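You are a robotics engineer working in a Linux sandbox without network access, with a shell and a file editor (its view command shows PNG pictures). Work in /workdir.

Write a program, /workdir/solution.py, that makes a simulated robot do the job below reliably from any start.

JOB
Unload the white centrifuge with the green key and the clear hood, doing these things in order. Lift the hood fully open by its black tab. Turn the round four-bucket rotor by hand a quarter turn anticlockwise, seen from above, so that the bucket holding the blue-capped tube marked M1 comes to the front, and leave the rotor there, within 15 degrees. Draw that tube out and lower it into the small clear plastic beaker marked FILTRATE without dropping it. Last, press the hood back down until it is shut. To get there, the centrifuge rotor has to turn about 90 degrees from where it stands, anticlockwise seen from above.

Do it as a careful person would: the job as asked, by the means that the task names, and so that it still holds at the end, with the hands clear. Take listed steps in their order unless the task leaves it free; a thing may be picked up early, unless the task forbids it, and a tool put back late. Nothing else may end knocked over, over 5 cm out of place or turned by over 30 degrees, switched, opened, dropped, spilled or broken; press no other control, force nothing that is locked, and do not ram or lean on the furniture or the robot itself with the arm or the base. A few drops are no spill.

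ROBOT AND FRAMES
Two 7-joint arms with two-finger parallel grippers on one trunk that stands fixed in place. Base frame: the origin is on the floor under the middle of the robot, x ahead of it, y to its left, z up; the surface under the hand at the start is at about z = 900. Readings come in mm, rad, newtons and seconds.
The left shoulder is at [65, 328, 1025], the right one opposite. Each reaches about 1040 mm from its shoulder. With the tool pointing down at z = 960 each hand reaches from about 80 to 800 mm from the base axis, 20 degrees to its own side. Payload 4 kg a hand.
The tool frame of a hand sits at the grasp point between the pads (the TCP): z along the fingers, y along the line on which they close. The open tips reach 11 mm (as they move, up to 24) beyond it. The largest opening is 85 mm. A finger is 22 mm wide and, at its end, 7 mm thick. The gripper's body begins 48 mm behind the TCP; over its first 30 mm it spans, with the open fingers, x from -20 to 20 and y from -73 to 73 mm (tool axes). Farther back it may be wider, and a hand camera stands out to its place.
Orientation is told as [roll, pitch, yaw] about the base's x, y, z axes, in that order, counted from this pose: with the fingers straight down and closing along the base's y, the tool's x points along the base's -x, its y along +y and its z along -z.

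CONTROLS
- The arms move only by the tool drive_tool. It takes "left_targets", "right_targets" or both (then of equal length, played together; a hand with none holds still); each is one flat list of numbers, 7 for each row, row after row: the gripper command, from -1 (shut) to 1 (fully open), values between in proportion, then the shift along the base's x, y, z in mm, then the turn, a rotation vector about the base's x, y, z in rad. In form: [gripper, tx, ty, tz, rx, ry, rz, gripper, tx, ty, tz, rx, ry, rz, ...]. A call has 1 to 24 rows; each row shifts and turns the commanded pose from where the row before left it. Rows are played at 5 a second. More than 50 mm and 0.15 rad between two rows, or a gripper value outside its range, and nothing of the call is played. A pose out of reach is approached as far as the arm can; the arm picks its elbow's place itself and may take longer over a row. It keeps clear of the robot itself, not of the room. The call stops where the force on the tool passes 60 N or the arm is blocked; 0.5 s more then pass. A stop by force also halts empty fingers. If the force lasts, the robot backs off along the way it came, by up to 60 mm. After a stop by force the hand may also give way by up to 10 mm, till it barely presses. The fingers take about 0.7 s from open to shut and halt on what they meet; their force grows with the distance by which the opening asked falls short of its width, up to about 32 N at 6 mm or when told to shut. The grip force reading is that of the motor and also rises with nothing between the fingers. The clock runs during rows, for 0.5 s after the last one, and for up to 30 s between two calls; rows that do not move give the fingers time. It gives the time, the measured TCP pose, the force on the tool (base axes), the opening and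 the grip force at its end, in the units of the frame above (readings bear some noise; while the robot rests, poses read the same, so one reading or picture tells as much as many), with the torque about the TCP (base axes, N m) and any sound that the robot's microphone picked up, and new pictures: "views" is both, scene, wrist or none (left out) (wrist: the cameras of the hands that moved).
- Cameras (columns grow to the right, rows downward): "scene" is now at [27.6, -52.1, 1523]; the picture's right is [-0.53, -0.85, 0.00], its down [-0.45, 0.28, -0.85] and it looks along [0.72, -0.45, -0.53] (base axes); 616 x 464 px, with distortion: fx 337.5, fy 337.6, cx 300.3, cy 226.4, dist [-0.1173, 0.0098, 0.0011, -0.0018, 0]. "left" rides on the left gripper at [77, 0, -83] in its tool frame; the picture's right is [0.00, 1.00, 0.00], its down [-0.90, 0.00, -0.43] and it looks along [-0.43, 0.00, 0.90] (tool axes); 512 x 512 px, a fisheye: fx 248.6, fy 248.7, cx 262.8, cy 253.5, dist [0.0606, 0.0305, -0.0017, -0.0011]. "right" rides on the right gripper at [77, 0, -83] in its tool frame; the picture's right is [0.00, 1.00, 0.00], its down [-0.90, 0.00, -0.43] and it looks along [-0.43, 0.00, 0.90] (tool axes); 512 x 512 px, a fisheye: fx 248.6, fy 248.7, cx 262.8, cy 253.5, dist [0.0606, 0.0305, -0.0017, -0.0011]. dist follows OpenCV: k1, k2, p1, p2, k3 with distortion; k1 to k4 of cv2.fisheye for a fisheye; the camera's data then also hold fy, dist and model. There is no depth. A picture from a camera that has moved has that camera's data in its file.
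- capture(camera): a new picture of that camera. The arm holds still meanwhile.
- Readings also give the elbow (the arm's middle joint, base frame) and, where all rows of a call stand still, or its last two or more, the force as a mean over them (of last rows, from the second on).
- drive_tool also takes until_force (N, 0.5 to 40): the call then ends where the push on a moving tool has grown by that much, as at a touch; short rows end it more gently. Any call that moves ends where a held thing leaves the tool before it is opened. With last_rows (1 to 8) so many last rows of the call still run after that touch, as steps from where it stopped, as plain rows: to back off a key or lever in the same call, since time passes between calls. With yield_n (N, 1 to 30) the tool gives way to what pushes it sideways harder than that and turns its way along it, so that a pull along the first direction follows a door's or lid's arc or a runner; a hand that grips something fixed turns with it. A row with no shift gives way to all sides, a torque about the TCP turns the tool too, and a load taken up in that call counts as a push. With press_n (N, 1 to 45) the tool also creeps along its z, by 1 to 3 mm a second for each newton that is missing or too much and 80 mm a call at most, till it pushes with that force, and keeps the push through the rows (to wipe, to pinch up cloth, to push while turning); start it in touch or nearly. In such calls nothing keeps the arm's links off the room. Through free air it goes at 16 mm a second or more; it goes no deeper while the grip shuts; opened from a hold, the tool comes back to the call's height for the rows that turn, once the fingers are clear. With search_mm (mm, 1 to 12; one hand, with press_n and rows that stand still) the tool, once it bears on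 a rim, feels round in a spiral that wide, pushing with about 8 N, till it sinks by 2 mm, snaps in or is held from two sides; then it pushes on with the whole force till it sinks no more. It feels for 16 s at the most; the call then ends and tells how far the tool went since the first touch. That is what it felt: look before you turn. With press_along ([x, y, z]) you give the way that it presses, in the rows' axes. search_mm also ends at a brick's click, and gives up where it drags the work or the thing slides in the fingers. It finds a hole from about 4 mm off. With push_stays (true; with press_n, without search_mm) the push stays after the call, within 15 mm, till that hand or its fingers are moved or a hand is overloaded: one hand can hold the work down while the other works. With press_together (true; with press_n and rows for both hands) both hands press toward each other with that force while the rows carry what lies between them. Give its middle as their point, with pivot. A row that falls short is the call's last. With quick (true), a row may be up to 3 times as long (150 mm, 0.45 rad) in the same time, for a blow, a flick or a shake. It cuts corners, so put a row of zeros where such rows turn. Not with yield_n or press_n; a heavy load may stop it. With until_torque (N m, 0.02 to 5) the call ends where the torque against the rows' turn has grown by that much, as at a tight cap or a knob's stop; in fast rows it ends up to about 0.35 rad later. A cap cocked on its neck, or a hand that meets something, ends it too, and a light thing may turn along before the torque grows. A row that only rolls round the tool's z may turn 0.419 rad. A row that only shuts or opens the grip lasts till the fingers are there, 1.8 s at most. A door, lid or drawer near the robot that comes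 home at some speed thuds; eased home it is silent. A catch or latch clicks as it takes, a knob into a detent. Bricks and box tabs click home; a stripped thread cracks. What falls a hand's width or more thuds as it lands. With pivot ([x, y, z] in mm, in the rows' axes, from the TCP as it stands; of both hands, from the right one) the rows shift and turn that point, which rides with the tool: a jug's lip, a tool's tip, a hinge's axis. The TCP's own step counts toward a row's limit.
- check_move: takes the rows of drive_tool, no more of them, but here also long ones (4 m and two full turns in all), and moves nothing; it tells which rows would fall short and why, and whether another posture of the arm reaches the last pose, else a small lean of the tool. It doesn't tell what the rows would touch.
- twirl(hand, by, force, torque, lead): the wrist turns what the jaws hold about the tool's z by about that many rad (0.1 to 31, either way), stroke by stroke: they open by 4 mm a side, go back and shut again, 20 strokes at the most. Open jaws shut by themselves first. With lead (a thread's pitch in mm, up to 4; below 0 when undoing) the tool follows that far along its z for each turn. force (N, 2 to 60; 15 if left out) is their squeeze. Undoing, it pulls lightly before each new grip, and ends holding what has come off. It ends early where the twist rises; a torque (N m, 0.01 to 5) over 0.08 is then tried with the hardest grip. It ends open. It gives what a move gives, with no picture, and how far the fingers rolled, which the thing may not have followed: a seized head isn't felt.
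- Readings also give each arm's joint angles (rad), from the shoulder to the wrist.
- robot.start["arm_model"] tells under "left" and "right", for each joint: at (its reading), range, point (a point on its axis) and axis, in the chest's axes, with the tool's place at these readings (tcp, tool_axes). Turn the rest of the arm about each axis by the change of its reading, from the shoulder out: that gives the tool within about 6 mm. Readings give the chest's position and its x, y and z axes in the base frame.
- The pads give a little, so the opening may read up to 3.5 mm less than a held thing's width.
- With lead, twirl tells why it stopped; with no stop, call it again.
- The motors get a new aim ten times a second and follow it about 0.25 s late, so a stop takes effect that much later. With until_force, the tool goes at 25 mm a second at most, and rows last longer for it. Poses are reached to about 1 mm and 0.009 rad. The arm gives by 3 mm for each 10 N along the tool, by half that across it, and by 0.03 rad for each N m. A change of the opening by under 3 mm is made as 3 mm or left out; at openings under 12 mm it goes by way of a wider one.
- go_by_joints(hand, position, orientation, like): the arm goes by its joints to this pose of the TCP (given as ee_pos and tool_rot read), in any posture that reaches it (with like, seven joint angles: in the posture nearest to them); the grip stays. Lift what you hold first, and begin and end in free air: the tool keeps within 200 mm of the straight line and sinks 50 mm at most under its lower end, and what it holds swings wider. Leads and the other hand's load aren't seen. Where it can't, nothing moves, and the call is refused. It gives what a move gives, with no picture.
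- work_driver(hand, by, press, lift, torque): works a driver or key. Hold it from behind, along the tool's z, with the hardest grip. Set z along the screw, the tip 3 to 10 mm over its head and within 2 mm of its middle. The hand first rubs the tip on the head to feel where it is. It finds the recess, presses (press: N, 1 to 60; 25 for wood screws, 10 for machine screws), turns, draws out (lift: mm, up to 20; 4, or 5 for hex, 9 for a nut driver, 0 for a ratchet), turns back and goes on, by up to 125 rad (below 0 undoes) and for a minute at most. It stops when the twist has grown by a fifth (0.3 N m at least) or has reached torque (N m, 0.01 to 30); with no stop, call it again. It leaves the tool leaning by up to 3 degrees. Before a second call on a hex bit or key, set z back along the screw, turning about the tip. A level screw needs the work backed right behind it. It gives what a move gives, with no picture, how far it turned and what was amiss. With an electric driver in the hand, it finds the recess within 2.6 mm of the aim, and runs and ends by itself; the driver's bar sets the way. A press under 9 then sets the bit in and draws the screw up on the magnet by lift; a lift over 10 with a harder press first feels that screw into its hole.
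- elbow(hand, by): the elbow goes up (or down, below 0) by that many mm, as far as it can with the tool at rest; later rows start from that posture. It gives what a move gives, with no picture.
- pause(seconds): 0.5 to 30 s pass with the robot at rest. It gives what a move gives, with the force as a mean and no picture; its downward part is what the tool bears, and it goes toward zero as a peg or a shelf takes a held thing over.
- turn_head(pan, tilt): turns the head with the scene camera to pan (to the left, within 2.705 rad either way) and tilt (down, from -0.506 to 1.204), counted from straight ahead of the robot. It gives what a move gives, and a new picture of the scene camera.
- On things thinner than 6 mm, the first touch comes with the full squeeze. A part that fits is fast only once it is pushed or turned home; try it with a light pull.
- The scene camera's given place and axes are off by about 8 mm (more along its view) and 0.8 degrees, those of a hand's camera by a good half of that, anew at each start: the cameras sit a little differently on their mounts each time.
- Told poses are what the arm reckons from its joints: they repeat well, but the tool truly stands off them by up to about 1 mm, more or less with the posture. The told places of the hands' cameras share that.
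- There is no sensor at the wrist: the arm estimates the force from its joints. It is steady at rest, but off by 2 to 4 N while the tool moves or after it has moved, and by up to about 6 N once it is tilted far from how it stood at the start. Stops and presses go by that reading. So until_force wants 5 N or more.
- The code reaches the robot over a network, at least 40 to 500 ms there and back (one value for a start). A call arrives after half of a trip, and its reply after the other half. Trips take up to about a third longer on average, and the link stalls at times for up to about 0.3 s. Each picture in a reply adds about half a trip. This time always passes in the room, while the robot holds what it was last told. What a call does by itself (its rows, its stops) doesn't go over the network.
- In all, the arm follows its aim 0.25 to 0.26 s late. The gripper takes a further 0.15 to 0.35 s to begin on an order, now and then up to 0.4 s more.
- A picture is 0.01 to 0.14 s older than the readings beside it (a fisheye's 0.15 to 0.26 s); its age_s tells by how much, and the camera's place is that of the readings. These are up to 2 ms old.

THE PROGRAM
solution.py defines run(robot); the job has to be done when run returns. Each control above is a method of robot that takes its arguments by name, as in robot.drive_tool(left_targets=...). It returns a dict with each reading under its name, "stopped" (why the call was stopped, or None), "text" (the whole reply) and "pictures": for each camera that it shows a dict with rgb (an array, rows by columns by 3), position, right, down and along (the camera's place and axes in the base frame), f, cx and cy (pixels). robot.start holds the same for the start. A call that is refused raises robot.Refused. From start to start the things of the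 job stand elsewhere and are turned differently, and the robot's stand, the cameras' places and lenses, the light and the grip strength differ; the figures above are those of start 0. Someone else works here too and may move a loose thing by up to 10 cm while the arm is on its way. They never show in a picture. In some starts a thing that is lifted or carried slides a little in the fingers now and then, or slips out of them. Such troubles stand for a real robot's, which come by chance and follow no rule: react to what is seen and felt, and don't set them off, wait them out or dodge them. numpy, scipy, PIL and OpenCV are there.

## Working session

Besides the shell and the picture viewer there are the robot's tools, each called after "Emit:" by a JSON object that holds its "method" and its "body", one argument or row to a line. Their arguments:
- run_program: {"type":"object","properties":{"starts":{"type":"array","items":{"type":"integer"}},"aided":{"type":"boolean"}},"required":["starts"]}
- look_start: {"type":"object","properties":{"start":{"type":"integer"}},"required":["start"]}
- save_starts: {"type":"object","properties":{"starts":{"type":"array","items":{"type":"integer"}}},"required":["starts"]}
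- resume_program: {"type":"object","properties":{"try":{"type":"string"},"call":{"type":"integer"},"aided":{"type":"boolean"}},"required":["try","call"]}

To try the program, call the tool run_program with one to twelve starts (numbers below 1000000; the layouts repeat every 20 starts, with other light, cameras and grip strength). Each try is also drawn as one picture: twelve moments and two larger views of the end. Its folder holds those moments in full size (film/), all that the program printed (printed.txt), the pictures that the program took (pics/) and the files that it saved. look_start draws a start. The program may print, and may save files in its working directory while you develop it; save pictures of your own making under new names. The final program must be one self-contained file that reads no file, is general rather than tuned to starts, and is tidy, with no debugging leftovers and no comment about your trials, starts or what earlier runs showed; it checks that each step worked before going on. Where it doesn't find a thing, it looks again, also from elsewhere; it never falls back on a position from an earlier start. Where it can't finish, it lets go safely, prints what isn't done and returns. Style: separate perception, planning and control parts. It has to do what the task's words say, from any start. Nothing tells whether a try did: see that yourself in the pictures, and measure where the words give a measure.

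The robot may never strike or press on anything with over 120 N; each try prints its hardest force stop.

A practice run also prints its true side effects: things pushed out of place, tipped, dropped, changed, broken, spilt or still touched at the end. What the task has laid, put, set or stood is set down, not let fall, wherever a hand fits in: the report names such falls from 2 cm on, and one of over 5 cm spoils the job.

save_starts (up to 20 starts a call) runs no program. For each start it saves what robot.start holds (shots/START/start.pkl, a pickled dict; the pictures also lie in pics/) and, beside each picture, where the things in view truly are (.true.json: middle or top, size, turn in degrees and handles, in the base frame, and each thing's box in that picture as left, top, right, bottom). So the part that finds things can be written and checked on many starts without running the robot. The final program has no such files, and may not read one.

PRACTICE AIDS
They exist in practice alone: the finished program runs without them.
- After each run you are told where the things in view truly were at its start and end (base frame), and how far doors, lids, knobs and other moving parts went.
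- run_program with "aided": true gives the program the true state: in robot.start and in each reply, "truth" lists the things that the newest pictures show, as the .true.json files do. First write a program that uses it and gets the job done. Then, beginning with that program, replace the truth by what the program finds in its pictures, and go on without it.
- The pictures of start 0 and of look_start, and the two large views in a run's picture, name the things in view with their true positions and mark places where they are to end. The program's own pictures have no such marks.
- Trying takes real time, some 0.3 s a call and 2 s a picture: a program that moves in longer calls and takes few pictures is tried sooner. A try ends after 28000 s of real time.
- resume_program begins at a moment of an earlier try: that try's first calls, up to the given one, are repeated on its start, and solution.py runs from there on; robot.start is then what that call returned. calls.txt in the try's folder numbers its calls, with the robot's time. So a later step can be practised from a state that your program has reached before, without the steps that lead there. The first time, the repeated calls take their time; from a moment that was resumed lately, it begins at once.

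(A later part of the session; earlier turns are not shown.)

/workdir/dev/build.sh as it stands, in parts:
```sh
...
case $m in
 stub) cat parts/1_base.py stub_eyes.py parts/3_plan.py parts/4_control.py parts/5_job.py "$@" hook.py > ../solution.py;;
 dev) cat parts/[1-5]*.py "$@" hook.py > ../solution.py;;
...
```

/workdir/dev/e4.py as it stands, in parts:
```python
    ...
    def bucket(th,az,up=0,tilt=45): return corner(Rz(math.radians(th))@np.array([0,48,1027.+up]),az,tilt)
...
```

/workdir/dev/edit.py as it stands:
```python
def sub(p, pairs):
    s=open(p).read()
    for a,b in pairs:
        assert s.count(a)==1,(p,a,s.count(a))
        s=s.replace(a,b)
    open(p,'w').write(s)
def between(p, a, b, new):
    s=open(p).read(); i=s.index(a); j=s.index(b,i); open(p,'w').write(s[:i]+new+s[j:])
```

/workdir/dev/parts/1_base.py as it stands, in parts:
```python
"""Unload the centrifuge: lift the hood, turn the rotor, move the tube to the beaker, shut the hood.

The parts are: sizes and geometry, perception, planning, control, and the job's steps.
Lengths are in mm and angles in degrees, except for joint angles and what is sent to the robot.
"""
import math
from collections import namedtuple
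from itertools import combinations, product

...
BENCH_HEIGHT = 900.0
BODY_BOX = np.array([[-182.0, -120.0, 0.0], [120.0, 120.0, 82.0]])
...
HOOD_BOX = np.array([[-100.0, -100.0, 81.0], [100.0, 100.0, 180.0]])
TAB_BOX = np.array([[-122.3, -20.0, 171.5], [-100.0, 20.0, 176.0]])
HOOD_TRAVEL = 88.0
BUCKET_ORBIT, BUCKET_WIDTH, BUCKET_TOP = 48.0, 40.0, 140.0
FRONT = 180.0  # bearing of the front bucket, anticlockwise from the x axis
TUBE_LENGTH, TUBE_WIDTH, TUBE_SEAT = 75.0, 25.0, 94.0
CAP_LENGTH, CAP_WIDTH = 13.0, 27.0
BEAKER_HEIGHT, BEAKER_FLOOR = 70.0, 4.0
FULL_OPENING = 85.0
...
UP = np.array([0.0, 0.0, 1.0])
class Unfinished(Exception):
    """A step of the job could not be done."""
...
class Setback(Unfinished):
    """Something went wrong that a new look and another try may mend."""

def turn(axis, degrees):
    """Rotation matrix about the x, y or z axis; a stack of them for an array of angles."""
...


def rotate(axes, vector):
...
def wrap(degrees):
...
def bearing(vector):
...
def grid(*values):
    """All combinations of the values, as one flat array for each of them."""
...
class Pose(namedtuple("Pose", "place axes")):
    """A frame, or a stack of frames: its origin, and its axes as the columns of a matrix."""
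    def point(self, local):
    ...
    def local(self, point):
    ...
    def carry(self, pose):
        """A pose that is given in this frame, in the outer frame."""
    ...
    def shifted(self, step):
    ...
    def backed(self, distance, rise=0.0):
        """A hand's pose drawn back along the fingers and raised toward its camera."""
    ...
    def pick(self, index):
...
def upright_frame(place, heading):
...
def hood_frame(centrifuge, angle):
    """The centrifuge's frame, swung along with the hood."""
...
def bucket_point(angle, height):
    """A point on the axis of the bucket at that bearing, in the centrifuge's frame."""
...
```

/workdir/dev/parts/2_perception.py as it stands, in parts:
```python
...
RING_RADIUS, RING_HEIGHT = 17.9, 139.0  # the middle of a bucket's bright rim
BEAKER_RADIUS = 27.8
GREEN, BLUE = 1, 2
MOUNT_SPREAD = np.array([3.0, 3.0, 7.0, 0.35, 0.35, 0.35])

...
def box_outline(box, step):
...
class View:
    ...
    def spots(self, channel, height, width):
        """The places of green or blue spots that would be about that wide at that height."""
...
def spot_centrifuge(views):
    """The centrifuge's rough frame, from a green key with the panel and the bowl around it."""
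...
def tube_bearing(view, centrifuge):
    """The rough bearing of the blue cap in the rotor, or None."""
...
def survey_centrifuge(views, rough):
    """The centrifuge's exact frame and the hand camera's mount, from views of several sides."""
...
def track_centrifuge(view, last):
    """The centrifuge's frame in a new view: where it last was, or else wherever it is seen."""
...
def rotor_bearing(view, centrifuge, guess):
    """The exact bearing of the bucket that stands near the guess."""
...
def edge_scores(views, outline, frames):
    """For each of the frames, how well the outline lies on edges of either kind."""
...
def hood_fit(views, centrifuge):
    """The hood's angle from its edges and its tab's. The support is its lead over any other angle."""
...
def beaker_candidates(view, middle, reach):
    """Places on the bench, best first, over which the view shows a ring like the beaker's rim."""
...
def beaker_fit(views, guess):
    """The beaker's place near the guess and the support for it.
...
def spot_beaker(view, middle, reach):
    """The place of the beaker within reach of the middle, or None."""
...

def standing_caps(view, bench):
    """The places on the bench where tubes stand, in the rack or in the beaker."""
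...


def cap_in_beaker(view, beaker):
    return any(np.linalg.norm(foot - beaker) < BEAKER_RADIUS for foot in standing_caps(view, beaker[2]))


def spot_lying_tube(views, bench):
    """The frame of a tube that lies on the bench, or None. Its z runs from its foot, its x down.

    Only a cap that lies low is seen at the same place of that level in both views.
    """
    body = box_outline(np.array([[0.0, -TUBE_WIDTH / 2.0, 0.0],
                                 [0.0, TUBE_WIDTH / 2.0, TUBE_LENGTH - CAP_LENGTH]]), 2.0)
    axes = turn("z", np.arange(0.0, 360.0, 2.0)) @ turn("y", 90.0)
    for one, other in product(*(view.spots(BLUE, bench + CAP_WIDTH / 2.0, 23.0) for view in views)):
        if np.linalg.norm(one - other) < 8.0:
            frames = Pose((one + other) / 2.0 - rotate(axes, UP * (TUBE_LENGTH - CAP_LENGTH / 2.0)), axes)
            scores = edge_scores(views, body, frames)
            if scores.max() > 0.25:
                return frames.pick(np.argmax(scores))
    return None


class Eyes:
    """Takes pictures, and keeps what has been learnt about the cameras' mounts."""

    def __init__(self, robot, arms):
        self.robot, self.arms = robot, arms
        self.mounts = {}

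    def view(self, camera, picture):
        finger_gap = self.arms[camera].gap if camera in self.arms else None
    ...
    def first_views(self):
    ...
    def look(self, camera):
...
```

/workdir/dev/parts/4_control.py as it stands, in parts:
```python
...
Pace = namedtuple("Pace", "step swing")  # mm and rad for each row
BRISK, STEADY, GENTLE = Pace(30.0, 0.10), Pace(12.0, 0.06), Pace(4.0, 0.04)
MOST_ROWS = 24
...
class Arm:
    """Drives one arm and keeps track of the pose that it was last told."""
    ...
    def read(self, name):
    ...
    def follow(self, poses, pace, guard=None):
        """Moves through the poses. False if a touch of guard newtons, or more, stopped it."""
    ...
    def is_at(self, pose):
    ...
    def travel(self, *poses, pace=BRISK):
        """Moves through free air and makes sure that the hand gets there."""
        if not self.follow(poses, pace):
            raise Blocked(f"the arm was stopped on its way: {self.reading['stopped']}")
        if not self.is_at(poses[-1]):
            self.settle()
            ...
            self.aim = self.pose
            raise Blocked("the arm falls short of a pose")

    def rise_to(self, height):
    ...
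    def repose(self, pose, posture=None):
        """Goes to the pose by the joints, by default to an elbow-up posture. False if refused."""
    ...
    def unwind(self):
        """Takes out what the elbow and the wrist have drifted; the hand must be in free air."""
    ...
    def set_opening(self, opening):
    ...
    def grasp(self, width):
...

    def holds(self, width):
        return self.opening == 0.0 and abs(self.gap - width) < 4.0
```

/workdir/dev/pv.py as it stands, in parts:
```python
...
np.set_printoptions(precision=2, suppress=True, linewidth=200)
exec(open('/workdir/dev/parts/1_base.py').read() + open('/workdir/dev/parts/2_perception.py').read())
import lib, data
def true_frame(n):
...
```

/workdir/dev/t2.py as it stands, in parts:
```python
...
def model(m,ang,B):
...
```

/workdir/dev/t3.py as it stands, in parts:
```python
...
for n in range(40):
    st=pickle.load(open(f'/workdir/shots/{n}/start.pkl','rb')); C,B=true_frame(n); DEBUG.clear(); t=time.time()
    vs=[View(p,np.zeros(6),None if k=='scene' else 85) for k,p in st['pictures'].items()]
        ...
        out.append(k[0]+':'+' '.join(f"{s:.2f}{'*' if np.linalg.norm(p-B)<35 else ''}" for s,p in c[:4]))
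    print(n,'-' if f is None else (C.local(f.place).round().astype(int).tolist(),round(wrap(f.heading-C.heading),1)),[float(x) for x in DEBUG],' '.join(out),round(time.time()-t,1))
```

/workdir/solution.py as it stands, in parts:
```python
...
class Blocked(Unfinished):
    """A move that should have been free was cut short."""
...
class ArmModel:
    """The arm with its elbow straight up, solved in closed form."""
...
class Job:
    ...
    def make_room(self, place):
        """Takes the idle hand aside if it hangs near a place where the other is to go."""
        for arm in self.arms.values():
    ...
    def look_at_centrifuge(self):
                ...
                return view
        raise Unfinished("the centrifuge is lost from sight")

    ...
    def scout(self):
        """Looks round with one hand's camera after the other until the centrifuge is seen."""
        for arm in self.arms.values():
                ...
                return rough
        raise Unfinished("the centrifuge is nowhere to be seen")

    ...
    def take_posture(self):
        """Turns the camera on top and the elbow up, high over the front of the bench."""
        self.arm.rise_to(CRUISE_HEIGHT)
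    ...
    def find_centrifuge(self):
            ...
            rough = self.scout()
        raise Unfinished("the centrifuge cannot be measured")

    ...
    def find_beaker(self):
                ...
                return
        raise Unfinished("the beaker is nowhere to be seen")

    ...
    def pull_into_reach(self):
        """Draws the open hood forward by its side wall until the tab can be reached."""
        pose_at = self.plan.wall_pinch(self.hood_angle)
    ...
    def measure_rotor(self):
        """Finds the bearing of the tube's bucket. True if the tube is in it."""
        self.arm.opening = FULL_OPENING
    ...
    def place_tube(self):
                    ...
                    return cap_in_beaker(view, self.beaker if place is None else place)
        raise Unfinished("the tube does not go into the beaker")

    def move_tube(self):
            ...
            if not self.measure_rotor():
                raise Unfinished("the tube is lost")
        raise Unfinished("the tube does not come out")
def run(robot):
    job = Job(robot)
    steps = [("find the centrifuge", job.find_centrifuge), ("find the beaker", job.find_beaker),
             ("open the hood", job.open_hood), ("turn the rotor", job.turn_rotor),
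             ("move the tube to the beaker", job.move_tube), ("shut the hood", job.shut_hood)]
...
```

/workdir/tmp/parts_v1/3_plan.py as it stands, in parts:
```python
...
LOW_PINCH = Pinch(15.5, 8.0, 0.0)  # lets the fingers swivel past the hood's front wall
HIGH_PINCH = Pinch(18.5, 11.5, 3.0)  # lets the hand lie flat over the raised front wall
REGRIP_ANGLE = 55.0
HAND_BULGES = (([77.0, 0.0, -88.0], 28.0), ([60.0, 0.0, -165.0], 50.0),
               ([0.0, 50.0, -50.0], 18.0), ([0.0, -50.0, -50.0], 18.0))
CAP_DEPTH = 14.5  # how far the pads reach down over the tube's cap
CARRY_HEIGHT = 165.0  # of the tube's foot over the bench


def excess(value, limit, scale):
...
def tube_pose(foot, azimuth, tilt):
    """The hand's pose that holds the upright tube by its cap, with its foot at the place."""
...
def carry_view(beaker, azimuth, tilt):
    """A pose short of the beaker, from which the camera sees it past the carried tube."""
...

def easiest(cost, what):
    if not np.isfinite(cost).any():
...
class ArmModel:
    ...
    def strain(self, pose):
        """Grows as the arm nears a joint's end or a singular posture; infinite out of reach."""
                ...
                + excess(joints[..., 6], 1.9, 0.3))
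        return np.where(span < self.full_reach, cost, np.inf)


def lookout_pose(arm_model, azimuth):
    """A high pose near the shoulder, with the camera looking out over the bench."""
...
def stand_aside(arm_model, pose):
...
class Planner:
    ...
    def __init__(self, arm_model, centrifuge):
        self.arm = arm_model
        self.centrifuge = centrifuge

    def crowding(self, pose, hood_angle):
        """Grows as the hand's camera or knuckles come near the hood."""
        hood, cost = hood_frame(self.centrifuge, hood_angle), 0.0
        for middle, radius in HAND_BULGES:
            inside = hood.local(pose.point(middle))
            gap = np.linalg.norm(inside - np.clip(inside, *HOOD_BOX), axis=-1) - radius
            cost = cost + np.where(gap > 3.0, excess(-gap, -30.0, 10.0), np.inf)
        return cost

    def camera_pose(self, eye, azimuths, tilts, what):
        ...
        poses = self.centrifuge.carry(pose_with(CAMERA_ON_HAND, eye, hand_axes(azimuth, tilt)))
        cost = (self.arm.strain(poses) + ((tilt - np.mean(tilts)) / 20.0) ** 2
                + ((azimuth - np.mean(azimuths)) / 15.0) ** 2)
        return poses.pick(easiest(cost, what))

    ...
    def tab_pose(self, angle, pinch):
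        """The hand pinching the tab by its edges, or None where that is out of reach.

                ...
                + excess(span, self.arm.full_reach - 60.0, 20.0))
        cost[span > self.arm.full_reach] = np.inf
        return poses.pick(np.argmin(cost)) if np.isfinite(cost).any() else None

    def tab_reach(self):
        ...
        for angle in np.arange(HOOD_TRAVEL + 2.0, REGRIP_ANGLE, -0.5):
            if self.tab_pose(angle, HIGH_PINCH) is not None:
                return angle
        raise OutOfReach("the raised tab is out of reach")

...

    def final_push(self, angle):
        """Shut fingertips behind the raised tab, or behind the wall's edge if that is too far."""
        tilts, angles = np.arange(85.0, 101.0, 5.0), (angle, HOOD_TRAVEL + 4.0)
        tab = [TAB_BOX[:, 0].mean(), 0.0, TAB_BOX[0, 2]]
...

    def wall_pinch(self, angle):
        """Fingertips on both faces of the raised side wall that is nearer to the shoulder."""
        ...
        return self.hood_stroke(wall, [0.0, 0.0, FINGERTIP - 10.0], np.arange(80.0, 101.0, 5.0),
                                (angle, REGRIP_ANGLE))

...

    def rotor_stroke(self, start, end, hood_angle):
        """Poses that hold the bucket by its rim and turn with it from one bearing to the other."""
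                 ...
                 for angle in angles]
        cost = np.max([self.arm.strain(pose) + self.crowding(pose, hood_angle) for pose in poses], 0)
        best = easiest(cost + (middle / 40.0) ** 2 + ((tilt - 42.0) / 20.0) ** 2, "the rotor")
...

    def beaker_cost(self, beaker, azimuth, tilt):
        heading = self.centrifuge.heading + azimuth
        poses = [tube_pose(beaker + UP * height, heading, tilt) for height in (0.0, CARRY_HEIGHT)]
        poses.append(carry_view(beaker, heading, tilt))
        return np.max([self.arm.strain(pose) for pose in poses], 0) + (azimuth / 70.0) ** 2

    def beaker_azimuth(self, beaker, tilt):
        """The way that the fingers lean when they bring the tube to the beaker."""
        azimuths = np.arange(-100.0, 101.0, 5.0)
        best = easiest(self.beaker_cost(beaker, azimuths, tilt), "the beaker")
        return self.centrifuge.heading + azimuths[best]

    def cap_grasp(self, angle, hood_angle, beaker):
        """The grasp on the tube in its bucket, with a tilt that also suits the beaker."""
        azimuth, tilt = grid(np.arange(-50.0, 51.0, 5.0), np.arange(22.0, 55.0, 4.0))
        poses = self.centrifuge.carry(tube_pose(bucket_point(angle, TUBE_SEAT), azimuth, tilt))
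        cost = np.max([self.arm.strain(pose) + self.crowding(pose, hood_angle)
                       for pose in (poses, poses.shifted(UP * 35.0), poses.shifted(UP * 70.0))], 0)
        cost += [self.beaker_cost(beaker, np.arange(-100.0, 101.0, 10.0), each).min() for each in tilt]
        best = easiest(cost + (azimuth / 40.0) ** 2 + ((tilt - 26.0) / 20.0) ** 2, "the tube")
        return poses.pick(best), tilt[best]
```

```bash
cd /workdir/dev; cp -r parts /workdir/tmp/parts_v2; python3 - <<'E'
from edit import *
sub('parts/1_base.py',[('''def turn(axis, degrees):''','''def require(condition, trouble):
    if not condition:
        raise Setback(trouble)


def turn(axis, degrees):''')])
sub('parts/2_perception.py',[('''    body = box_outline(np.array([[0.0, -TUBE_WIDTH / 2.0, 0.0],
                                 [0.0, TUBE_WIDTH / 2.0, TUBE_LENGTH - CAP_LENGTH]]), 2.0)
''','''    body = box_outline(np.array([[0.0, -TUBE_WIDTH / 2.0, 0.0],
                                 [0.0, TUBE_WIDTH / 2.0, TUBE_LENGTH - CAP_LENGTH]]), 2.0)
'''),('scores.max() > 0.25','scores.max() > 0.15')])
sub('parts/4_control.py',[('''        if not self.follow(poses, pace):
            raise Blocked(f"the arm was stopped on its way: {self.reading['stopped']}")
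''','''        if not self.follow(poses, pace):
            raise Setback(f"the arm was stopped on its way ({self.reading['stopped']})")
'''),('raise Blocked("the arm falls','raise Setback("the arm falls'),
('''    def holds(self, width):
        return self.opening == 0.0 and abs(self.gap - width) < 4.0
''','''    def holds(self, width):
        return self.opening == 0.0 and abs(self.gap - width) < 4.0

    def release(self):
        """Opens the fingers a little and draws the hand up and back."""
        self.set_opening(min(self.gap + 18.0, FULL_OPENING))
        self.follow([self.aim.backed(20.0, 15.0), self.aim.backed(90.0, 35.0)], STEADY)
''')])

p='parts/3_plan.py'
sub(p,[('''HAND_BULGES = (([77.0, 0.0, -88.0], 28.0), ([60.0, 0.0, -165.0], 50.0),
               ([0.0, 50.0, -50.0], 18.0), ([0.0, -50.0, -50.0], 18.0))
''','''HAND_BULGES = (([77.0, 0.0, -88.0], 28.0), ([60.0, 0.0, -165.0], 50.0),
               ([0.0, 50.0, -50.0], 18.0), ([0.0, -50.0, -50.0], 18.0),
               ([0.0, 24.0, 10.0], 8.0), ([0.0, -24.0, 10.0], 8.0))
JOINT_ENDS = np.array([3.05, 2.2, 3.05, 2.53, 3.05, 2.04, 3.05])
'''),
('''def easiest(cost, what):''','''def crowding(pose, frame, box):
    """Grows as the hand's camera, knuckles or fingers come near a box; infinite at a touch."""
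    cost = 0.0
    for middle, radius in HAND_BULGES:
        inside = frame.local(pose.point(middle))
        gap = np.linalg.norm(inside - np.clip(inside, *box), axis=-1) - radius
        cost = cost + np.where(gap > 3.0, excess(-gap, -30.0, 10.0), np.inf)
    return cost


def easiest(cost, what):'''),
('''        return np.where(span < self.full_reach, cost, np.inf)
''','''        return np.where((span < self.full_reach) & np.all(joints < JOINT_ENDS, axis=-1), cost, np.inf)
'''),
('''        self.centrifuge = centrifuge

    def crowding(self, pose, hood_angle):
        """Grows as the hand's camera or knuckles come near the hood."""
        hood, cost = hood_frame(self.centrifuge, hood_angle), 0.0
        for middle, radius in HAND_BULGES:
            inside = hood.local(pose.point(middle))
            gap = np.linalg.norm(inside - np.clip(inside, *HOOD_BOX), axis=-1) - radius
            cost = cost + np.where(gap > 3.0, excess(-gap, -30.0, 10.0), np.inf)
        return cost
''','''        self.centrifuge = centrifuge
        self.hood_angle = 0.0

    def effort(self, pose):
        """The cost of a pose for the arm's joints and for its nearness to the hood."""
        return self.arm.strain(pose) + crowding(pose, hood_frame(self.centrifuge, self.hood_angle), HOOD_BOX)
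'''),
('''        cost = (self.arm.strain(poses) + ((tilt - np.mean(tilts)) / 20.0) ** 2
                + ((azimuth - np.mean(azimuths)) / 15.0) ** 2)
''','''        cost = (self.effort(poses) + ((tilt - np.mean(tilts)) / 20.0) ** 2
                + ((azimuth - np.mean(azimuths)) / 15.0) ** 2)
'''),
('def final_push(self, angle):','def final_push(self):'),
('np.arange(85.0, 101.0, 5.0), (angle, HOOD_TRAVEL + 4.0)','np.arange(85.0, 101.0, 5.0), (self.hood_angle, HOOD_TRAVEL + 4.0)'),
('def wall_pinch(self, angle):','def wall_pinch(self):'),
('''                                (angle, REGRIP_ANGLE))''','''                                (self.hood_angle, REGRIP_ANGLE))'''),
('def rotor_stroke(self, start, end, hood_angle):','def rotor_stroke(self, start, end):'),
('np.max([self.arm.strain(pose) + self.crowding(pose, hood_angle) for pose in poses], 0)','np.max([self.effort(pose) for pose in poses], 0)'),
])
s=open(p).read(); s=s[:s.index('    def beaker_cost')]+'''    def beaker_cost(self, beaker, azimuth, tilt):
        """The cost of a way to the beaker; one that carries the tube toward the bench's edge costs more."""
        heading = self.centrifuge.heading + azimuth
        poses = [tube_pose(beaker + UP * height, heading, tilt) for height in (0.0, CARRY_HEIGHT)]
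        poses.append(carry_view(beaker, heading, tilt))
        forward = -self.centrifuge.local(poses[-1].place)[..., 0]
        overhang = excess(forward, max(-self.centrifuge.local(beaker)[0], 350.0), 40.0)
        return np.max([self.effort(pose) for pose in poses], 0) + (azimuth / 70.0) ** 2 + overhang

    def beaker_azimuth(self, beaker, tilt):
        """The way that the fingers lean when they bring the tube to the beaker."""
        azimuths = np.arange(-100.0, 101.0, 5.0)
        best = easiest(self.beaker_cost(beaker, azimuths, tilt), "the beaker")
        return self.centrifuge.heading + azimuths[best]

    def delivery_cost(self, beaker, tilts):
        """For each tilt of the hand on the tube, the cost of the easiest way to the beaker."""
        return self.beaker_cost(beaker, np.arange(-100.0, 101.0, 10.0)[:, None], tilts).min(axis=0)

    def cap_grasp(self, angle, beaker):
        """The grasp on the tube in its bucket, with a tilt that also suits the beaker."""
        azimuth, tilt = grid(np.arange(-50.0, 51.0, 5.0), np.arange(22.0, 55.0, 4.0))
        poses = self.centrifuge.carry(tube_pose(bucket_point(angle, TUBE_SEAT), azimuth, tilt))
        cost = np.max([self.effort(poses.shifted(UP * height)) for height in (0.0, 35.0, 70.0)], 0)
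        cost += self.delivery_cost(beaker, tilt) + (azimuth / 40.0) ** 2 + ((tilt - 26.0) / 20.0) ** 2
        best = easiest(cost, "the tube")
        return poses.pick(best), tilt[best]

    def lying_grasp(self, tube, beaker, standing):
        """The same hold on a tube that lies on the bench, clear of the things that stand there."""
        tilt, skew = grid(np.arange(46.0, 79.0, 4.0), np.arange(-8.0, 9.0, 4.0))
        poses = tube.carry(tube_pose(np.array([3.0, 0.0, 0.0]), 0.0, tilt))
        poses = Pose(poses.place, turn("z", skew) @ poses.axes)
        column = np.array([[-28.0, -28.0, 0.0], [28.0, 28.0, 80.0]])
        cost = self.delivery_cost(beaker, tilt) + ((tilt - 60.0) / 10.0) ** 2 + (skew / 3.0) ** 2
        for pose in (poses, poses.shifted(UP * 70.0), poses.shifted(UP * CARRY_HEIGHT)):
            cost += self.effort(pose) + crowding(pose, self.centrifuge, BODY_BOX)
            cost += sum(crowding(pose, upright_frame(place, 0.0), column) for place in (beaker, *standing))
        best = easiest(cost, "the fallen tube")
        return poses.pick(best), tilt[best]

'''
open(p,'w').write(s)
E
cat > parts/5_job.py <<'E'
# =====================================================================================
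# The job
# =====================================================================================

ATTEMPTS = 5
CRUISE_HEIGHT = BENCH_HEIGHT + 310.0
TAB_WIDTH = TAB_BOX[1, 1] - TAB_BOX[0, 1]
FREE_SWING = 77.0  # up to this angle the hood moves easily
STOP_FORCE = 41.0  # the hardest push at the end of the hood's travel
STAYS_OPEN = 64.0  # let go, the hood may settle back to this angle
PRESS_FROM = 9.0
ROTOR_STROKE = 52.0


def arc(pose_at, start, end):
    angles = np.linspace(start, end, math.ceil(abs(end - start) / 2.0) + 2)
    return [pose_at(angle) for angle in angles[1:]]


class Job:
    """The steps of the job. Each checks its work and raises Setback if that has failed."""

    def __init__(self, robot):
        self.arms = {side: Arm(robot, side) for side in ("left", "right")}
        self.eyes = Eyes(robot, self.arms)
        self.arm = self.plan = self.beaker = self.bucket = self.tilt = None
        self.way_back = []  # poses that lead to where a held tube can be set down

    @property
    def centrifuge(self):
        return self.plan.centrifuge

    def attempt(self, step):
        """Does a step. After a setback it lets go, looks how things stand and begins the step anew."""
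        for number in range(ATTEMPTS):
            try:
                if number > 0:
                    self.let_go()
                if number > 0 and self.arm.side in self.eyes.mounts:
                    self.look_at_centrifuge()
                    self.measure_hood()
                return step()
            except Setback as setback:
                print(f"Setback: {setback}.")
        raise Unfinished("too many setbacks")

    def let_go(self):
        """Sets a held tube down and draws the opened hand away."""
        if self.way_back and self.arm.holds(CAP_WIDTH):
            self.arm.rise_to(self.way_back[0].place[2])
            self.arm.follow(self.way_back[:-1], STEADY)
            self.arm.follow(self.way_back[-1:], GENTLE, guard=8.0)
        self.way_back = []
        if self.arm is not None:
            self.arm.release()

    # ---- looking ----

    def look_from(self, pose):
        self.arm.travel(pose)
        return self.eyes.look(self.arm.side)

    def make_room(self, place):
        """Takes the idle hand aside if it hangs near a place where the other is to go."""
        for arm in self.arms.values():
            aside = stand_aside(arm.model, arm.home)
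            is_near = np.linalg.norm((arm.aim.place - place)[:2]) < 450.0
            if arm is not self.arm and is_near and not arm.is_at(aside):
                arm.follow([aside], BRISK)

    def look_down_on(self, place, side):
        """A view of a place on the bench from its left (1) or its right (-1)."""
        pose = self.plan.bench_view(place + 50.0 * side * self.centrifuge.axes[:, 1])
        self.make_room(pose.place)
        return self.look_from(pose)

    def return_to_front(self):
        self.arm.travel(self.plan.front_view())
        self.arm.unwind()

    def views_of_centrifuge(self):
        """Yields views from the front and then the sides; each brings the frame up to date."""
        self.arm.opening = FULL_OPENING
        self.return_to_front()
        for pose in (self.plan.front_view(), *self.plan.side_views()):
            view = self.look_from(pose)
            frame = track_centrifuge(view, self.centrifuge)
            if frame is not None:
                self.plan.centrifuge = frame
                yield view

    def look_at_centrifuge(self):
        require(any(self.views_of_centrifuge()), "the centrifuge is lost from sight")

    def scout(self):
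        """Looks round with one hand's camera after the other until the centrifuge is seen."""
        for arm in self.arms.values():
            home, posture = arm.aim, arm.read("joint angles")
            outward = np.sign(arm.model.shoulder[1])
            arm.rise_to(CRUISE_HEIGHT)
            for azimuth in (20.0 * outward, 65.0 * outward, -25.0 * outward):
                arm.repose(lookout_pose(arm.model, azimuth))
                rough = spot_centrifuge([self.eyes.look(arm.side), self.eyes.look("scene")])
                if rough is not None:
                    break
            if rough is None or arm is not self.nearest_arm(rough.place):
                arm.repose(home.shifted(UP * 50.0), posture)
            if rough is not None:
                return rough
        raise Unfinished("the centrifuge is nowhere to be seen")

    def nearest_arm(self, place):
        return min(self.arms.values(), key=lambda arm: np.linalg.norm(arm.model.shoulder - place))

    def take_posture(self):
        """Turns the camera on top and the elbow up, high over the front of the bench."""
        self.arm.rise_to(CRUISE_HEIGHT)
        view = self.plan.survey_pose(0.0, 450.0)
        halfway = lookout_pose(self.arm.model, bearing(view.place - self.arm.model.shoulder))
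        require(self.arm.repose(view) or self.arm.repose(halfway), "the arm finds no way to its posture")

    def find_centrifuge(self):
        rough = (self.plan is None and spot_centrifuge(self.eyes.first_views())) or self.scout()
        self.arm = self.nearest_arm(rough.place)
        self.plan = Planner(self.arm.model, rough)
        self.arm.opening = FULL_OPENING
        self.take_posture()
        first = self.look_from(self.plan.survey_pose(0.0, 400.0))
        self.plan.centrifuge = spot_centrifuge([first]) or rough
        frame = survey_centrifuge([first, *map(self.look_from, self.plan.side_views())], self.centrifuge)
        require(frame, "the centrifuge cannot be measured")
        self.plan.centrifuge = frame
        self.eyes.mounts[self.arm.side] = first.mount

    def beaker_guesses(self):
        """Yields places to look for the beaker: where it was, rings seen from afar, the whole bench."""
        if self.beaker is not None:
            yield self.beaker
        self.return_to_front()
        middle = self.centrifuge.point([-300.0, 0.0, 0.0])
        views = [self.eyes.look("scene"), self.eyes.look(self.arm.side), *self.eyes.first_views()]
        rings = sorted((ring for view in views for ring in beaker_candidates(view, middle, 600.0)),
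                       key=lambda ring: -ring[0])
        yield from [place for score, place in rings if score > 0.55 and self.plan.is_bare_bench(place)][:3]
        yield from self.plan.bench_sweep()

    def find_beaker(self):
        """Measures the beaker's place from two sides, and gives the last view of it."""
        for guess in self.beaker_guesses():
            with suppress(OutOfReach):
                first = self.look_down_on(guess, 1.0)
                place = spot_beaker(first, guess, 220.0)
                if place is not None:
                    side = np.sign((place - first.told.place) @ self.centrifuge.axes[:, 1])
                    second = self.look_down_on(place, side)
                    place, support = beaker_fit([first, second], place)
                    if support > 0.7:
                        self.beaker = place
                        return second
        raise Setback("the beaker is nowhere to be seen")

    def find_fallen_tube(self):
        """The frame of the tube that lies on the bench, and the places of tubes that stand near it."""
        bench = self.centrifuge.place[2]
        for guess in self.plan.bench_sweep():
            with suppress(OutOfReach):
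                tube = spot_lying_tube([self.look_down_on(guess, side) for side in (1.0, -1.0)], bench)
                if tube is not None:
                    cap = tube.point(UP * TUBE_LENGTH)
                    views = [self.look_down_on(cap, side) for side in (-1.0, 1.0)]
                    tube = spot_lying_tube(views, bench)
                    require(tube, "the fallen tube does not lie still")
                    return tube, standing_tubes(views, bench)
        raise Unfinished("the tube is lost")

    # ---- the hood ----

    def measure_hood(self):
        """The hood's angle: from one view if it is plainly raised, or else from four."""
        self.arm.opening = FULL_OPENING
        views = [self.look_from(self.plan.hood_view())]
        angle, lead = hood_fit(views, self.centrifuge)
        if angle < STAYS_OPEN or lead < 0.12:
            views += self.views_of_centrifuge()
            angle, lead = hood_fit(views, self.centrifuge)
            self.return_to_front()
        require(lead > 0.04, "the hood is not to be made out")
        self.plan.hood_angle = angle
        return angle

    def pinch_tab(self, angle, pinch):
        pose = self.plan.tab_pose(angle, pinch)
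        self.arm.opening = TAB_WIDTH + 18.0
        self.arm.travel(pose.backed(70.0, 25.0), pose.backed(28.0, 4.0))
        self.arm.follow([pose.backed(12.0), pose], GENTLE, guard=10.0)
        require(self.arm.grasp(TAB_WIDTH), "the fingers missed the tab")

    def repinch_tab(self, pinch, next_pinch):
        angle = self.plan.tab_angle(self.arm.pose, pinch)
        self.arm.set_opening(TAB_WIDTH + 10.0)
        self.arm.follow([self.plan.tab_pose(angle, next_pinch)], GENTLE, guard=10.0)
        require(self.arm.grasp(TAB_WIDTH), "the fingers missed the tab")

    def swing_tab(self, end, pinch):
        start = min(self.plan.tab_angle(self.arm.aim, pinch), self.plan.tab_reach())
        swung = self.arm.follow(arc(lambda angle: self.plan.tab_pose(angle, pinch), start, end), STEADY)
        require(swung and self.arm.holds(TAB_WIDTH), "the hood did not follow the hand")

    def lift_by_tab(self):
        last = min(FREE_SWING, self.plan.tab_reach() - 3.5)
        if self.plan.hood_angle < REGRIP_ANGLE:
            self.pinch_tab(self.plan.hood_angle, LOW_PINCH)
            self.swing_tab(REGRIP_ANGLE, LOW_PINCH)
            self.repinch_tab(LOW_PINCH, HIGH_PINCH)
        else:
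            self.pinch_tab(min(self.plan.hood_angle, last), HIGH_PINCH)
        self.swing_tab(last, HIGH_PINCH)
        self.arm.release()

    def push_to_stop(self):
        """Pushes the hood through its stiff last degrees until its stop is felt."""
        pose_at = self.plan.final_push()
        start = pose_at(self.plan.hood_angle)
        self.arm.opening = 0.0
        self.arm.travel(start.backed(70.0), start.backed(20.0))
        unloaded = self.arm.force
        self.arm.follow([start, *arc(pose_at, self.plan.hood_angle, FREE_SWING + 2.0)], GENTLE, guard=25.0)
        for angle in np.arange(FREE_SWING + 4.0, HOOD_TRAVEL + 6.0, 1.25):
            self.arm.follow([pose_at(angle)], GENTLE)
            resistance = (unloaded - self.arm.force) @ self.centrifuge.axes[:, 0]
            if resistance > STOP_FORCE:
                break
        self.arm.follow(arc(pose_at, angle, STAYS_OPEN), GENTLE)
        self.arm.travel(self.arm.aim.backed(70.0))
        require(resistance > 0.75 * STOP_FORCE and angle > HOOD_TRAVEL - 2.5, "the hood is not at its stop")

    def open_hood(self):
        self.look_at_centrifuge()
        if self.plan.hood_angle < STAYS_OPEN:
            self.lift_by_tab()
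            require(self.measure_hood() > STAYS_OPEN, "the hood did not stay up")
        self.push_to_stop()
        require(self.measure_hood() > STAYS_OPEN, "the hood did not stay up")

    def pull_into_reach(self):
        """Draws the open hood forward by its side wall until the tab can be reached."""
        pose_at = self.plan.wall_pinch()
        start = pose_at(self.plan.hood_angle)
        self.arm.opening = 30.0
        self.arm.travel(start.backed(130.0), start.backed(35.0))
        self.arm.follow([start], GENTLE, guard=10.0)
        self.arm.set_opening(0.0)
        self.arm.follow(arc(pose_at, self.plan.hood_angle, REGRIP_ANGLE + 5.0), STEADY)
        self.arm.set_opening(30.0)
        self.arm.travel(self.arm.aim.backed(110.0))
        require(self.measure_hood() < self.plan.tab_reach(), "the tab did not come into reach")

    def lower_by_tab(self):
        if self.plan.hood_angle > REGRIP_ANGLE:
            self.pinch_tab(self.plan.hood_angle, HIGH_PINCH)
            self.swing_tab(REGRIP_ANGLE, HIGH_PINCH)
            self.repinch_tab(HIGH_PINCH, LOW_PINCH)
        else:
            self.pinch_tab(self.plan.hood_angle, LOW_PINCH)
        self.swing_tab(PRESS_FROM, LOW_PINCH)
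        self.arm.release()

    def press_shut(self):
        """Presses on the hood's top, which has to come to rest at the height of the shut hood."""
        pose_at = self.plan.top_press()
        above = pose_at(PRESS_FROM + 8.0)
        self.arm.opening = 0.0
        self.arm.travel(above.backed(50.0), above)
        touched = not self.arm.follow(arc(pose_at, PRESS_FROM + 8.0, -8.0), CREEP, guard=15.0)
        height = (self.arm.pose.place - pose_at(0.0).place) @ UP
        self.arm.travel(self.arm.aim.backed(40.0))
        require(touched and abs(height) < 4.0, "the hood did not come down on its seat")

    def shut_hood(self):
        if self.measure_hood() > self.plan.tab_reach() - 2.0:
            self.pull_into_reach()
        if self.plan.hood_angle > PRESS_FROM + 4.0:
            self.lower_by_tab()
        self.press_shut()
        require(self.measure_hood() < 1.5, "the hood did not stay shut")

    # ---- the rotor ----

    def measure_rotor(self):
        """Finds the bearing of the tube's bucket. True if the tube is in it."""
        view = seen = None
        for view in self.views_of_centrifuge():
            seen = tube_bearing(view, self.centrifuge)
            if seen is not None:
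                break
        guess = self.bucket if seen is None else seen
        require(view and guess is not None, "the tube's bucket is not to be seen")
        self.bucket = FRONT + wrap(rotor_bearing(view, self.centrifuge, guess) - FRONT)
        return seen is not None

    def turn_bucket(self, end):
        path = self.plan.rotor_stroke(self.bucket, end)
        self.arm.opening = BUCKET_WIDTH + 12.0
        self.arm.travel(path[0].backed(90.0), path[0].backed(25.0))
        if self.arm.follow(path[:1], GENTLE, guard=10.0):
            self.arm.set_opening(BUCKET_WIDTH - 4.0)
            self.arm.follow(path[1:], Pace(4.0, 0.06), guard=25.0)
            self.bucket = end
        self.arm.set_opening(BUCKET_WIDTH + 12.0)
        self.arm.travel(self.arm.aim.backed(90.0), pace=STEADY)

    def turn_rotor(self, tolerance=4.0):
        for _ in range(ATTEMPTS):
            self.measure_rotor()
            to_go = FRONT - self.bucket
            if abs(to_go) < tolerance:
                return
            self.turn_bucket(self.bucket + to_go / math.ceil(abs(to_go) / ROTOR_STROKE))
        raise Setback("the bucket did not come to the front")

    # ---- the tube ----

    def take_cap(self, grasp, height):
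        """Closes in on the tube's cap, grips it and lifts it by that height."""
        self.arm.opening = CAP_WIDTH + 18.0
        self.arm.travel(grasp.backed(80.0), grasp.backed(28.0))
        arrived = self.arm.follow([grasp], GENTLE, guard=10.0)
        require(arrived and self.arm.grasp(CAP_WIDTH), "the fingers missed the tube")
        self.arm.travel(grasp.shifted(UP * height), pace=Pace(7.0, 0.04))
        require(self.arm.holds(CAP_WIDTH), "the tube slipped out")

    def draw_tube(self):
        self.turn_rotor(tolerance=8.0)
        grasp, self.tilt = self.plan.cap_grasp(self.bucket, self.beaker)
        lifted = grasp.shifted(UP * (CARRY_HEIGHT - TUBE_SEAT))
        clear = lifted.shifted(-100.0 * self.centrifuge.axes[:, 0])
        self.way_back = [lifted, grasp]
        self.take_cap(grasp, CARRY_HEIGHT - TUBE_SEAT)
        self.way_back = [clear, lifted, grasp]
        self.arm.travel(clear, pace=STEADY)

    def pick_up_tube(self):
        """Takes a fallen tube off the bench and turns it upright."""
        tube, standing = self.find_fallen_tube()
        grasp, self.tilt = self.plan.lying_grasp(tube, self.beaker, standing)
        above = grasp.shifted(UP * 230.0)
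        self.make_room(grasp.place)
        require(self.arm.repose(above), "the arm finds no way to the fallen tube")
        self.way_back = [above, grasp]
        self.take_cap(grasp, 230.0)
        azimuth = self.plan.beaker_azimuth(self.beaker, self.tilt)
        upright = carry_view(self.beaker, azimuth, self.tilt)
        require(self.arm.repose(upright.shifted(UP * 80.0)), "the arm finds no way to turn the tube up")
        self.way_back = [upright, upright.shifted(-UP * 130.0)]

    def face_beaker(self):
        """Brings the held tube short of the beaker, wherever that stands now. Gives the hand's azimuth."""
        for _ in range(ATTEMPTS):
            self.make_room(self.beaker)
            azimuth = self.plan.beaker_azimuth(self.beaker, self.tilt)
            view = self.look_from(carry_view(self.beaker, azimuth, self.tilt))
            require(self.arm.holds(CAP_WIDTH), "the tube slipped out")
            expected, place = self.beaker, spot_beaker(view, self.beaker, 140.0)
            if place is None:
                self.find_beaker()
            else:
                self.beaker = place
                if np.linalg.norm(place - expected) < 25.0:
                    return azimuth
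        raise Setback("the beaker does not stay in its place")

    def beaker_is_below(self, least_support):
        place, support = beaker_fit([self.eyes.look(self.arm.side)], self.beaker)
        return support > least_support and np.linalg.norm(place - self.beaker) < 7.0

    def lower_tube(self):
        """Stands the held tube on the beaker's floor. After a touch on the rim it aims a little aside."""
        offsets = deque([0.0, 9.0, -9.0])
        for _ in range(ATTEMPTS):
            azimuth = self.face_beaker()
            seat = tube_pose(self.beaker + rotate(turn("z", azimuth), [offsets[0], 0.0, 0.0]), azimuth, self.tilt)
            above = seat.shifted(UP * (BEAKER_HEIGHT + 50.0))
            self.arm.travel(above, above.shifted(-25.0 * UP))
            if self.beaker_is_below(0.3):
                if not self.arm.follow([seat.shifted(25.0 * UP)], GENTLE, guard=7.0):
                    offsets.rotate()
                elif self.beaker_is_below(0.55):
                    if not self.arm.follow([seat.shifted(-4.0 * UP)], Pace(2.5, 0.04), guard=6.0):
                        return azimuth
            self.arm.travel(above, pace=STEADY)
        raise Setback("the tube does not go into the beaker")

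    def move_tube(self):
        if cap_in_beaker(self.find_beaker(), self.beaker):
            return
        if self.measure_rotor():
            self.draw_tube()
        else:
            self.pick_up_tube()
        azimuth = self.lower_tube()
        self.arm.set_opening(CAP_WIDTH + 5.0)
        self.arm.travel(self.arm.aim.shifted(UP * 30.0), pace=GENTLE)
        self.arm.opening = FULL_OPENING
        view = self.look_from(carry_view(self.beaker, azimuth, self.tilt))
        require(cap_in_beaker(view, self.beaker), "the tube is not seen in the beaker")


def run(robot):
    job = Job(robot)
    steps = [("find the centrifuge", job.find_centrifuge),
             ("open the hood", job.open_hood),
             ("turn the rotor", job.turn_rotor),
             ("move the tube to the beaker", job.move_tube),
             ("check the rotor", lambda: job.turn_rotor(tolerance=8.0)),
             ("shut the hood", job.shut_hood)]
    for index, (_, step) in enumerate(steps):
        try:
            job.attempt(step)
        except (Unfinished, robot.Refused) as trouble:
            with suppress(robot.Refused):
                job.let_go()
            print(f"Stopped: {trouble}. Not done: {', '.join(name for name, _ in steps[index:])}.")
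            return
    print("Done.")
E
```

```text
(no output)
```

```bash
cd /workdir/dev; python3 - <<'E'
from edit import *
sub('parts/1_base.py',[('from collections import namedtuple\n','from collections import deque, namedtuple\nfrom contextlib import suppress\n')])
between('parts/2_perception.py','def standing_caps','class Eyes:','''def cap_in_beaker(view, beaker):
    middle = beaker + UP * STANDING_CAP
    return any(np.linalg.norm(cap - middle) < 20.0 for cap in view.spots(BLUE, middle[2], CAP_WIDTH))


def caps_at(views, height):
    """Blue caps at that height: only those are seen at the same place of its level in two views."""
    pairs = product(*(view.spots(BLUE, height, TUBE_WIDTH) for view in views))
    return [(one + other) / 2.0 for one, other in pairs if np.linalg.norm(one - other) < 8.0]


def standing_tubes(views, bench):
    return [cap - UP * STANDING_CAP for cap in caps_at(views, bench + STANDING_CAP)]


def spot_lying_tube(views, bench):
    """The frame of a tube that lies on the bench, or None. Its z runs from its foot, its x down."""
    sides = np.array([[0.0, -TUBE_WIDTH / 2.0, 0.0], [0.0, TUBE_WIDTH / 2.0, TUBE_LENGTH - CAP_LENGTH]])
    axes = turn("z", np.arange(0.0, 360.0, 2.0)) @ turn("y", 90.0)
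    best, best_score = None, 0.15
    for cap in caps_at(views, bench + CAP_WIDTH / 2.0):
        frames = Pose(cap - rotate(axes, UP * (TUBE_LENGTH - CAP_LENGTH / 2.0)), axes)
        scores = edge_scores(views, box_outline(sides, 2.0), frames)
        if scores.max() > best_score:
            best, best_score = frames.pick(np.argmax(scores)), scores.max()
    return best


''')
sub('parts/2_perception.py',[('BEAKER_RADIUS = 27.8\n','BEAKER_RADIUS = 27.8\nSTANDING_CAP = BEAKER_FLOOR + TUBE_LENGTH - CAP_LENGTH / 2.0\n')])
p='parts/3_plan.py'
sub(p,[('"""The hand pinching the tab by its edges, or None where that is out of reach.','"""The hand pinching the tab by its edges.'),
('''        cost[span > self.arm.full_reach] = np.inf
        return poses.pick(np.argmin(cost)) if np.isfinite(cost).any() else None
''','''        return poses.pick(easiest(np.where(span < self.arm.full_reach, cost, np.inf), "the tab"))
'''),
('''            if self.tab_pose(angle, HIGH_PINCH) is not None:
                return angle
''','''            with suppress(OutOfReach):
                self.tab_pose(angle, HIGH_PINCH)
                return angle
'''),
('''CARRY_HEIGHT = 165.0  # of the tube's foot over the bench
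''','''CARRY_HEIGHT = 165.0  # of the tube's foot over the bench
TURNING_HEIGHT = 230.0  # at which a fallen tube is turned upright
'''),
('grid(np.arange(46.0, 79.0, 4.0), np.arange(-8.0, 9.0, 4.0))','grid(np.arange(58.0, 83.0, 4.0), np.arange(-8.0, 9.0, 4.0))'),
('np.array([3.0, 0.0, 0.0]), 0.0, tilt','np.array([1.5, 0.0, 0.0]), 0.0, tilt'),
('poses.shifted(UP * 70.0), poses.shifted(UP * CARRY_HEIGHT))','poses.shifted(UP * 70.0), poses.shifted(UP * TURNING_HEIGHT))'),
('((tilt - 60.0) / 10.0)','((tilt - 62.0) / 10.0)'),
])
sub('parts/4_control.py',[('BRISK, STEADY, GENTLE = Pace(30.0, 0.10), Pace(12.0, 0.06), Pace(4.0, 0.04)','BRISK, STEADY, GENTLE, CREEP = Pace(30.0, 0.10), Pace(12.0, 0.06), Pace(4.0, 0.04), Pace(1.4, 0.04)')])
p='parts/5_job.py'
sub(p,[('''                if number > 0:
                    self.let_go()
                if number > 0 and self.arm.side in self.eyes.mounts:
                    self.look_at_centrifuge()
                    self.measure_hood()
                return step()
''','''                if number > 0:
                    self.take_stock()
                return step()
'''),
('''    def let_go(self):''','''    def take_stock(self):
        self.let_go()
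        if self.arm.side in self.eyes.mounts:
            self.look_at_centrifuge()
            self.measure_hood()

    def let_go(self):'''),
('''        self.arm.opening = FULL_OPENING
        self.take_posture()''','''        self.take_posture()'''),
('''        self.turn_rotor(tolerance=8.0)
        grasp,''','''        grasp,'''),
('grasp.shifted(UP * 230.0)','grasp.shifted(UP * TURNING_HEIGHT)'),('self.take_cap(grasp, 230.0)','self.take_cap(grasp, TURNING_HEIGHT)'),
('''        azimuth = self.lower_tube()
''','''        azimuth = self.lower_tube()
        self.way_back = []
'''),
])
E
./build.sh final; python3 -m pyflakes ../solution.py 2>&1 | head; sed -i 's/ DEBUG.clear();//; s/\[float(x) for x in DEBUG\],//' t3.py; python3 t3.py
```

```text
1367 ../solution.py
python3.13: No module named pyflakes
0 ([-1, 2, -3], -0.0) s:0.99* 0.36 0.36 0.34 r:1.04* l: 1.2
1 ([-10, 0, -5], -1.0) s:0.96* 0.36 0.35 0.31 r: l:0.33 0.31 1.2
2 ([-3, -20, -3], -0.5) s:0.98* 0.41 0.41 0.39 r: l: 1.1
3 ([11, -14, 4], -0.6) s:1.02* 0.39 0.36 0.36 r: l: 1.1
4 ([-24, -9, -3], -0.5) s:0.94* 0.42 0.41 0.40 r:1.03* l: 1.2
5 ([14, -12, 3], 1.2) s:1.00* 0.42 0.37 0.36 r:0.64* l: 1.1
6 ([-2, 4, -3], 0.2) s:1.04* 0.36 0.36 0.36 r:1.04* l: 1.4
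7 ([2, 9, 3], 0.2) s:1.03* 0.47 0.43 0.42 r: l: 1.1
8 ([1, 3, 1], 0.4) s:0.90* 0.42 0.41 0.39 r: l: 1.2
9 ([10, -12, -5], 0.1) s:0.97* 0.42 0.39 0.39 r:1.04* l: 1.2
10 ([5, 3, -2], -0.3) s:1.03* 0.42 0.36 0.36 r:1.04* l: 1.2
11 ([-25, -1, -4], 0.4) s:1.03* 0.49 0.42 0.41 r:0.46* l: 1.1
12 ([15, 5, -7], 0.9) s:0.99* 0.38 r: l:0.33 1.0
13 ([4, -5, 2], -0.0) s:1.04* 0.37 0.37 0.35 r:0.97* l: 1.0
14 ([15, -1, 3], 0.0) s:0.93* 0.41 0.40 0.39 r: l: 0.9
15 ([4, 14, -6], 0.4) s:1.02* 0.33 0.31 0.30 r:1.04* l: 1.2
16 ([-1, 5, -1], -0.2) s:0.76* 0.40 0.38 0.37 r:1.02* l: 1.3
17 ([8, 11, 1], 0.2) s:1.04* 0.38 0.38 0.38 r:0.37 l:0.31 1.3
18 ([4, 1, 3], 0.9) s:0.93* 0.39 0.35 0.35 r: l:0.33 0.32 1.0
19 ([12, -7, -2], -0.2) s:0.98* 0.38 0.35 0.34 r: l: 1.0
20 ([7, 5, 4], -0.2) s:0.68* 0.39 0.37 0.35 r:0.76* l: 1.2
21 ([-12, 1, 2], 0.0) s:0.91* 0.40 0.40 0.39 r:0.34 l: 1.5
22 ([13, 3, -1], -0.2) s:1.03* 0.42 0.41 0.38 r: l:0.63* 1.2
23 ([-7, -3, -3], 0.6) s:0.96* 0.41 0.38 0.37 r: l:0.32 0.31 0.30 1.1
24 ([-5, -17, -3], -0.3) s:0.60* 0.35 0.34 0.33 r:1.00* l: 1.2
25 ([4, -22, 3], 0.6) s:1.03* 0.47 0.45 0.44 r:0.64* l: 1.1
26 ([-4, 7, -1], -0.6) s:0.74* 0.45 0.43 0.40 r:1.01* l: 1.0
27 ([-2, 5, 7], -0.1) s:1.03* 0.36 0.34 0.32 r: l: 1.4
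28 ([7, 14, -4], 0.5) s:1.03* 0.41 0.40 0.37 r: l: 1.3
29 ([24, -10, 3], 0.0) s:1.03* 0.40 0.36 0.36 r:1.05* l: 1.4
30 ([6, -9, -1], 0.5) s:1.01* 0.35 0.34 0.33 r:0.50* l: 1.4
31 ([-11, 7, 1], 0.8) s:0.94* 0.34 0.31 0.30 r:0.40* l: 1.4
32 ([7, -1, 1], -0.2) s:1.02* 0.40 0.37 0.35 r: l: 1.3
33 ([-30, 2, -4], -0.3) s:1.02* 0.42 0.41 0.37 r:0.94* l: 1.5
34 ([-4, -4, 4], -0.2) s:0.91* 0.45 0.43 0.40 r: l:0.31 1.0
35 ([0, -13, -5], -0.4) s:0.94* 0.35 0.35 0.32 r:1.04* l: 1.3
36 ([-3, 1, -2], -1.2) s:1.00* 0.37 0.37 0.35 r:1.03* l: 1.3
37 ([-11, -2, -5], -0.6) s:1.04* 0.38 0.36 0.35 r:0.34 l: 1.3
38 ([2, 3, 2], 0.7) s:0.87* 0.37 0.36 0.34 r: l:0.34 1.1
39 ([1, 17, -5], 0.7) s:1.04* 0.41 0.36 0.35 r: l:0.37 1.0
```

```bash
cd /workdir/dev; cat > t13.py <<'E'
import pickle, numpy as np, sys
exec(open('/workdir/solution.py').read())
import pv
np.set_printoptions(precision=1, suppress=True, linewidth=200)
for n in range(20):
    st=pickle.load(open(f'/workdir/shots/{n}/start.pkl','rb')); C,B=pv.true_frame(n); C=Pose(*C)
    side='left' if C.place[1]>0 else 'right'
    P=Planner(ArmModel(st,side),C)
    def info(p): 
        z=C.local(p.point(UP))-C.local(p.place); return f'{bearing(z):.0f}/{np.degrees(np.arccos(-z[2])):.0f}'
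    out=[]
    for h in (0,36,60,78):
        P.hood_angle=h; out.append(info(P.hood_view())+' '+info(P.front_view()))
    P.rotor_stroke(90,135); P.rotor_stroke(135,180); P.final_push(); P.top_press()
    g,t=P.cap_grasp(180,B); az=P.beaker_azimuth(B,t)
    cv=C.local(carry_view(B,az,t).place)
    ok=tot=0
    rack=[C.point([-285,200+d,0]) for d in (-70,-35,0,35,70)]
    for x in (-230,-280,-340,-400):
        for y in (-250,-120,0,80):
            for d in range(0,360,30):
                T=C.carry(Pose(np.array([x,y,13.5]),turn('z',float(d))@turn('y',90.0)))
                T=Pose(T.point(-UP*37),T.axes)
                if np.linalg.norm(T.point(UP*37)-B)<70: continue
                tot+=1
                try: P.lying_grasp(T,B,rack); ok+=1
                except OutOfReach: pass
    sw=0
    for p in P.bench_sweep():
        try: P.bench_view(p); sw+=1
        except OutOfReach: pass
    print(n,side,out,'reach',P.tab_reach(),'cap',info(g),'beaker',C.local(B)[:2],'az',wrap(az-C.heading),'carry',cv[:2],'lying',ok,tot,'sweep',sw)
E
python3 t13.py
```

```text
0 right ['-0/60 -0/38', '-0/60 -0/38', '-0/60 -0/38', '-0/60 -0/38'] reach 90.0 cap 0/26 beaker [-379.  -142.8] az 90.0 carry [-379.  -243.6] lying 125 168 sweep 4
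1 left ['-0/60 0/38', '-0/60 0/38', '-0/60 0/38', '-0/60 0/38'] reach 90.0 cap 0/30 beaker [-359.2 -319.6] az -80.0 carry [-377.  -218.7] lying 108 192 sweep 4Traceback (most recent call last):
  File "<string>", line 735, in final_push
  File "<string>", line 726, in hood_stroke
  File "<string>", line 573, in easiest
OutOfReach: the hood is out of reach

During handling of the above exception, another exception occurred:

Traceback (most recent call last):
  File "/workdir/dev/t13.py", line 14, in <module>
    P.rotor_stroke(90,135); P.rotor_stroke(135,180); P.final_push(); P.top_press()
                                                     ~~~~~~~~~~~~^^
  File "<string>", line 737, in final_push
  File "<string>", line 726, in hood_stroke
  File "<string>", line 573, in easiest
OutOfReach: the hood is out of reach
```

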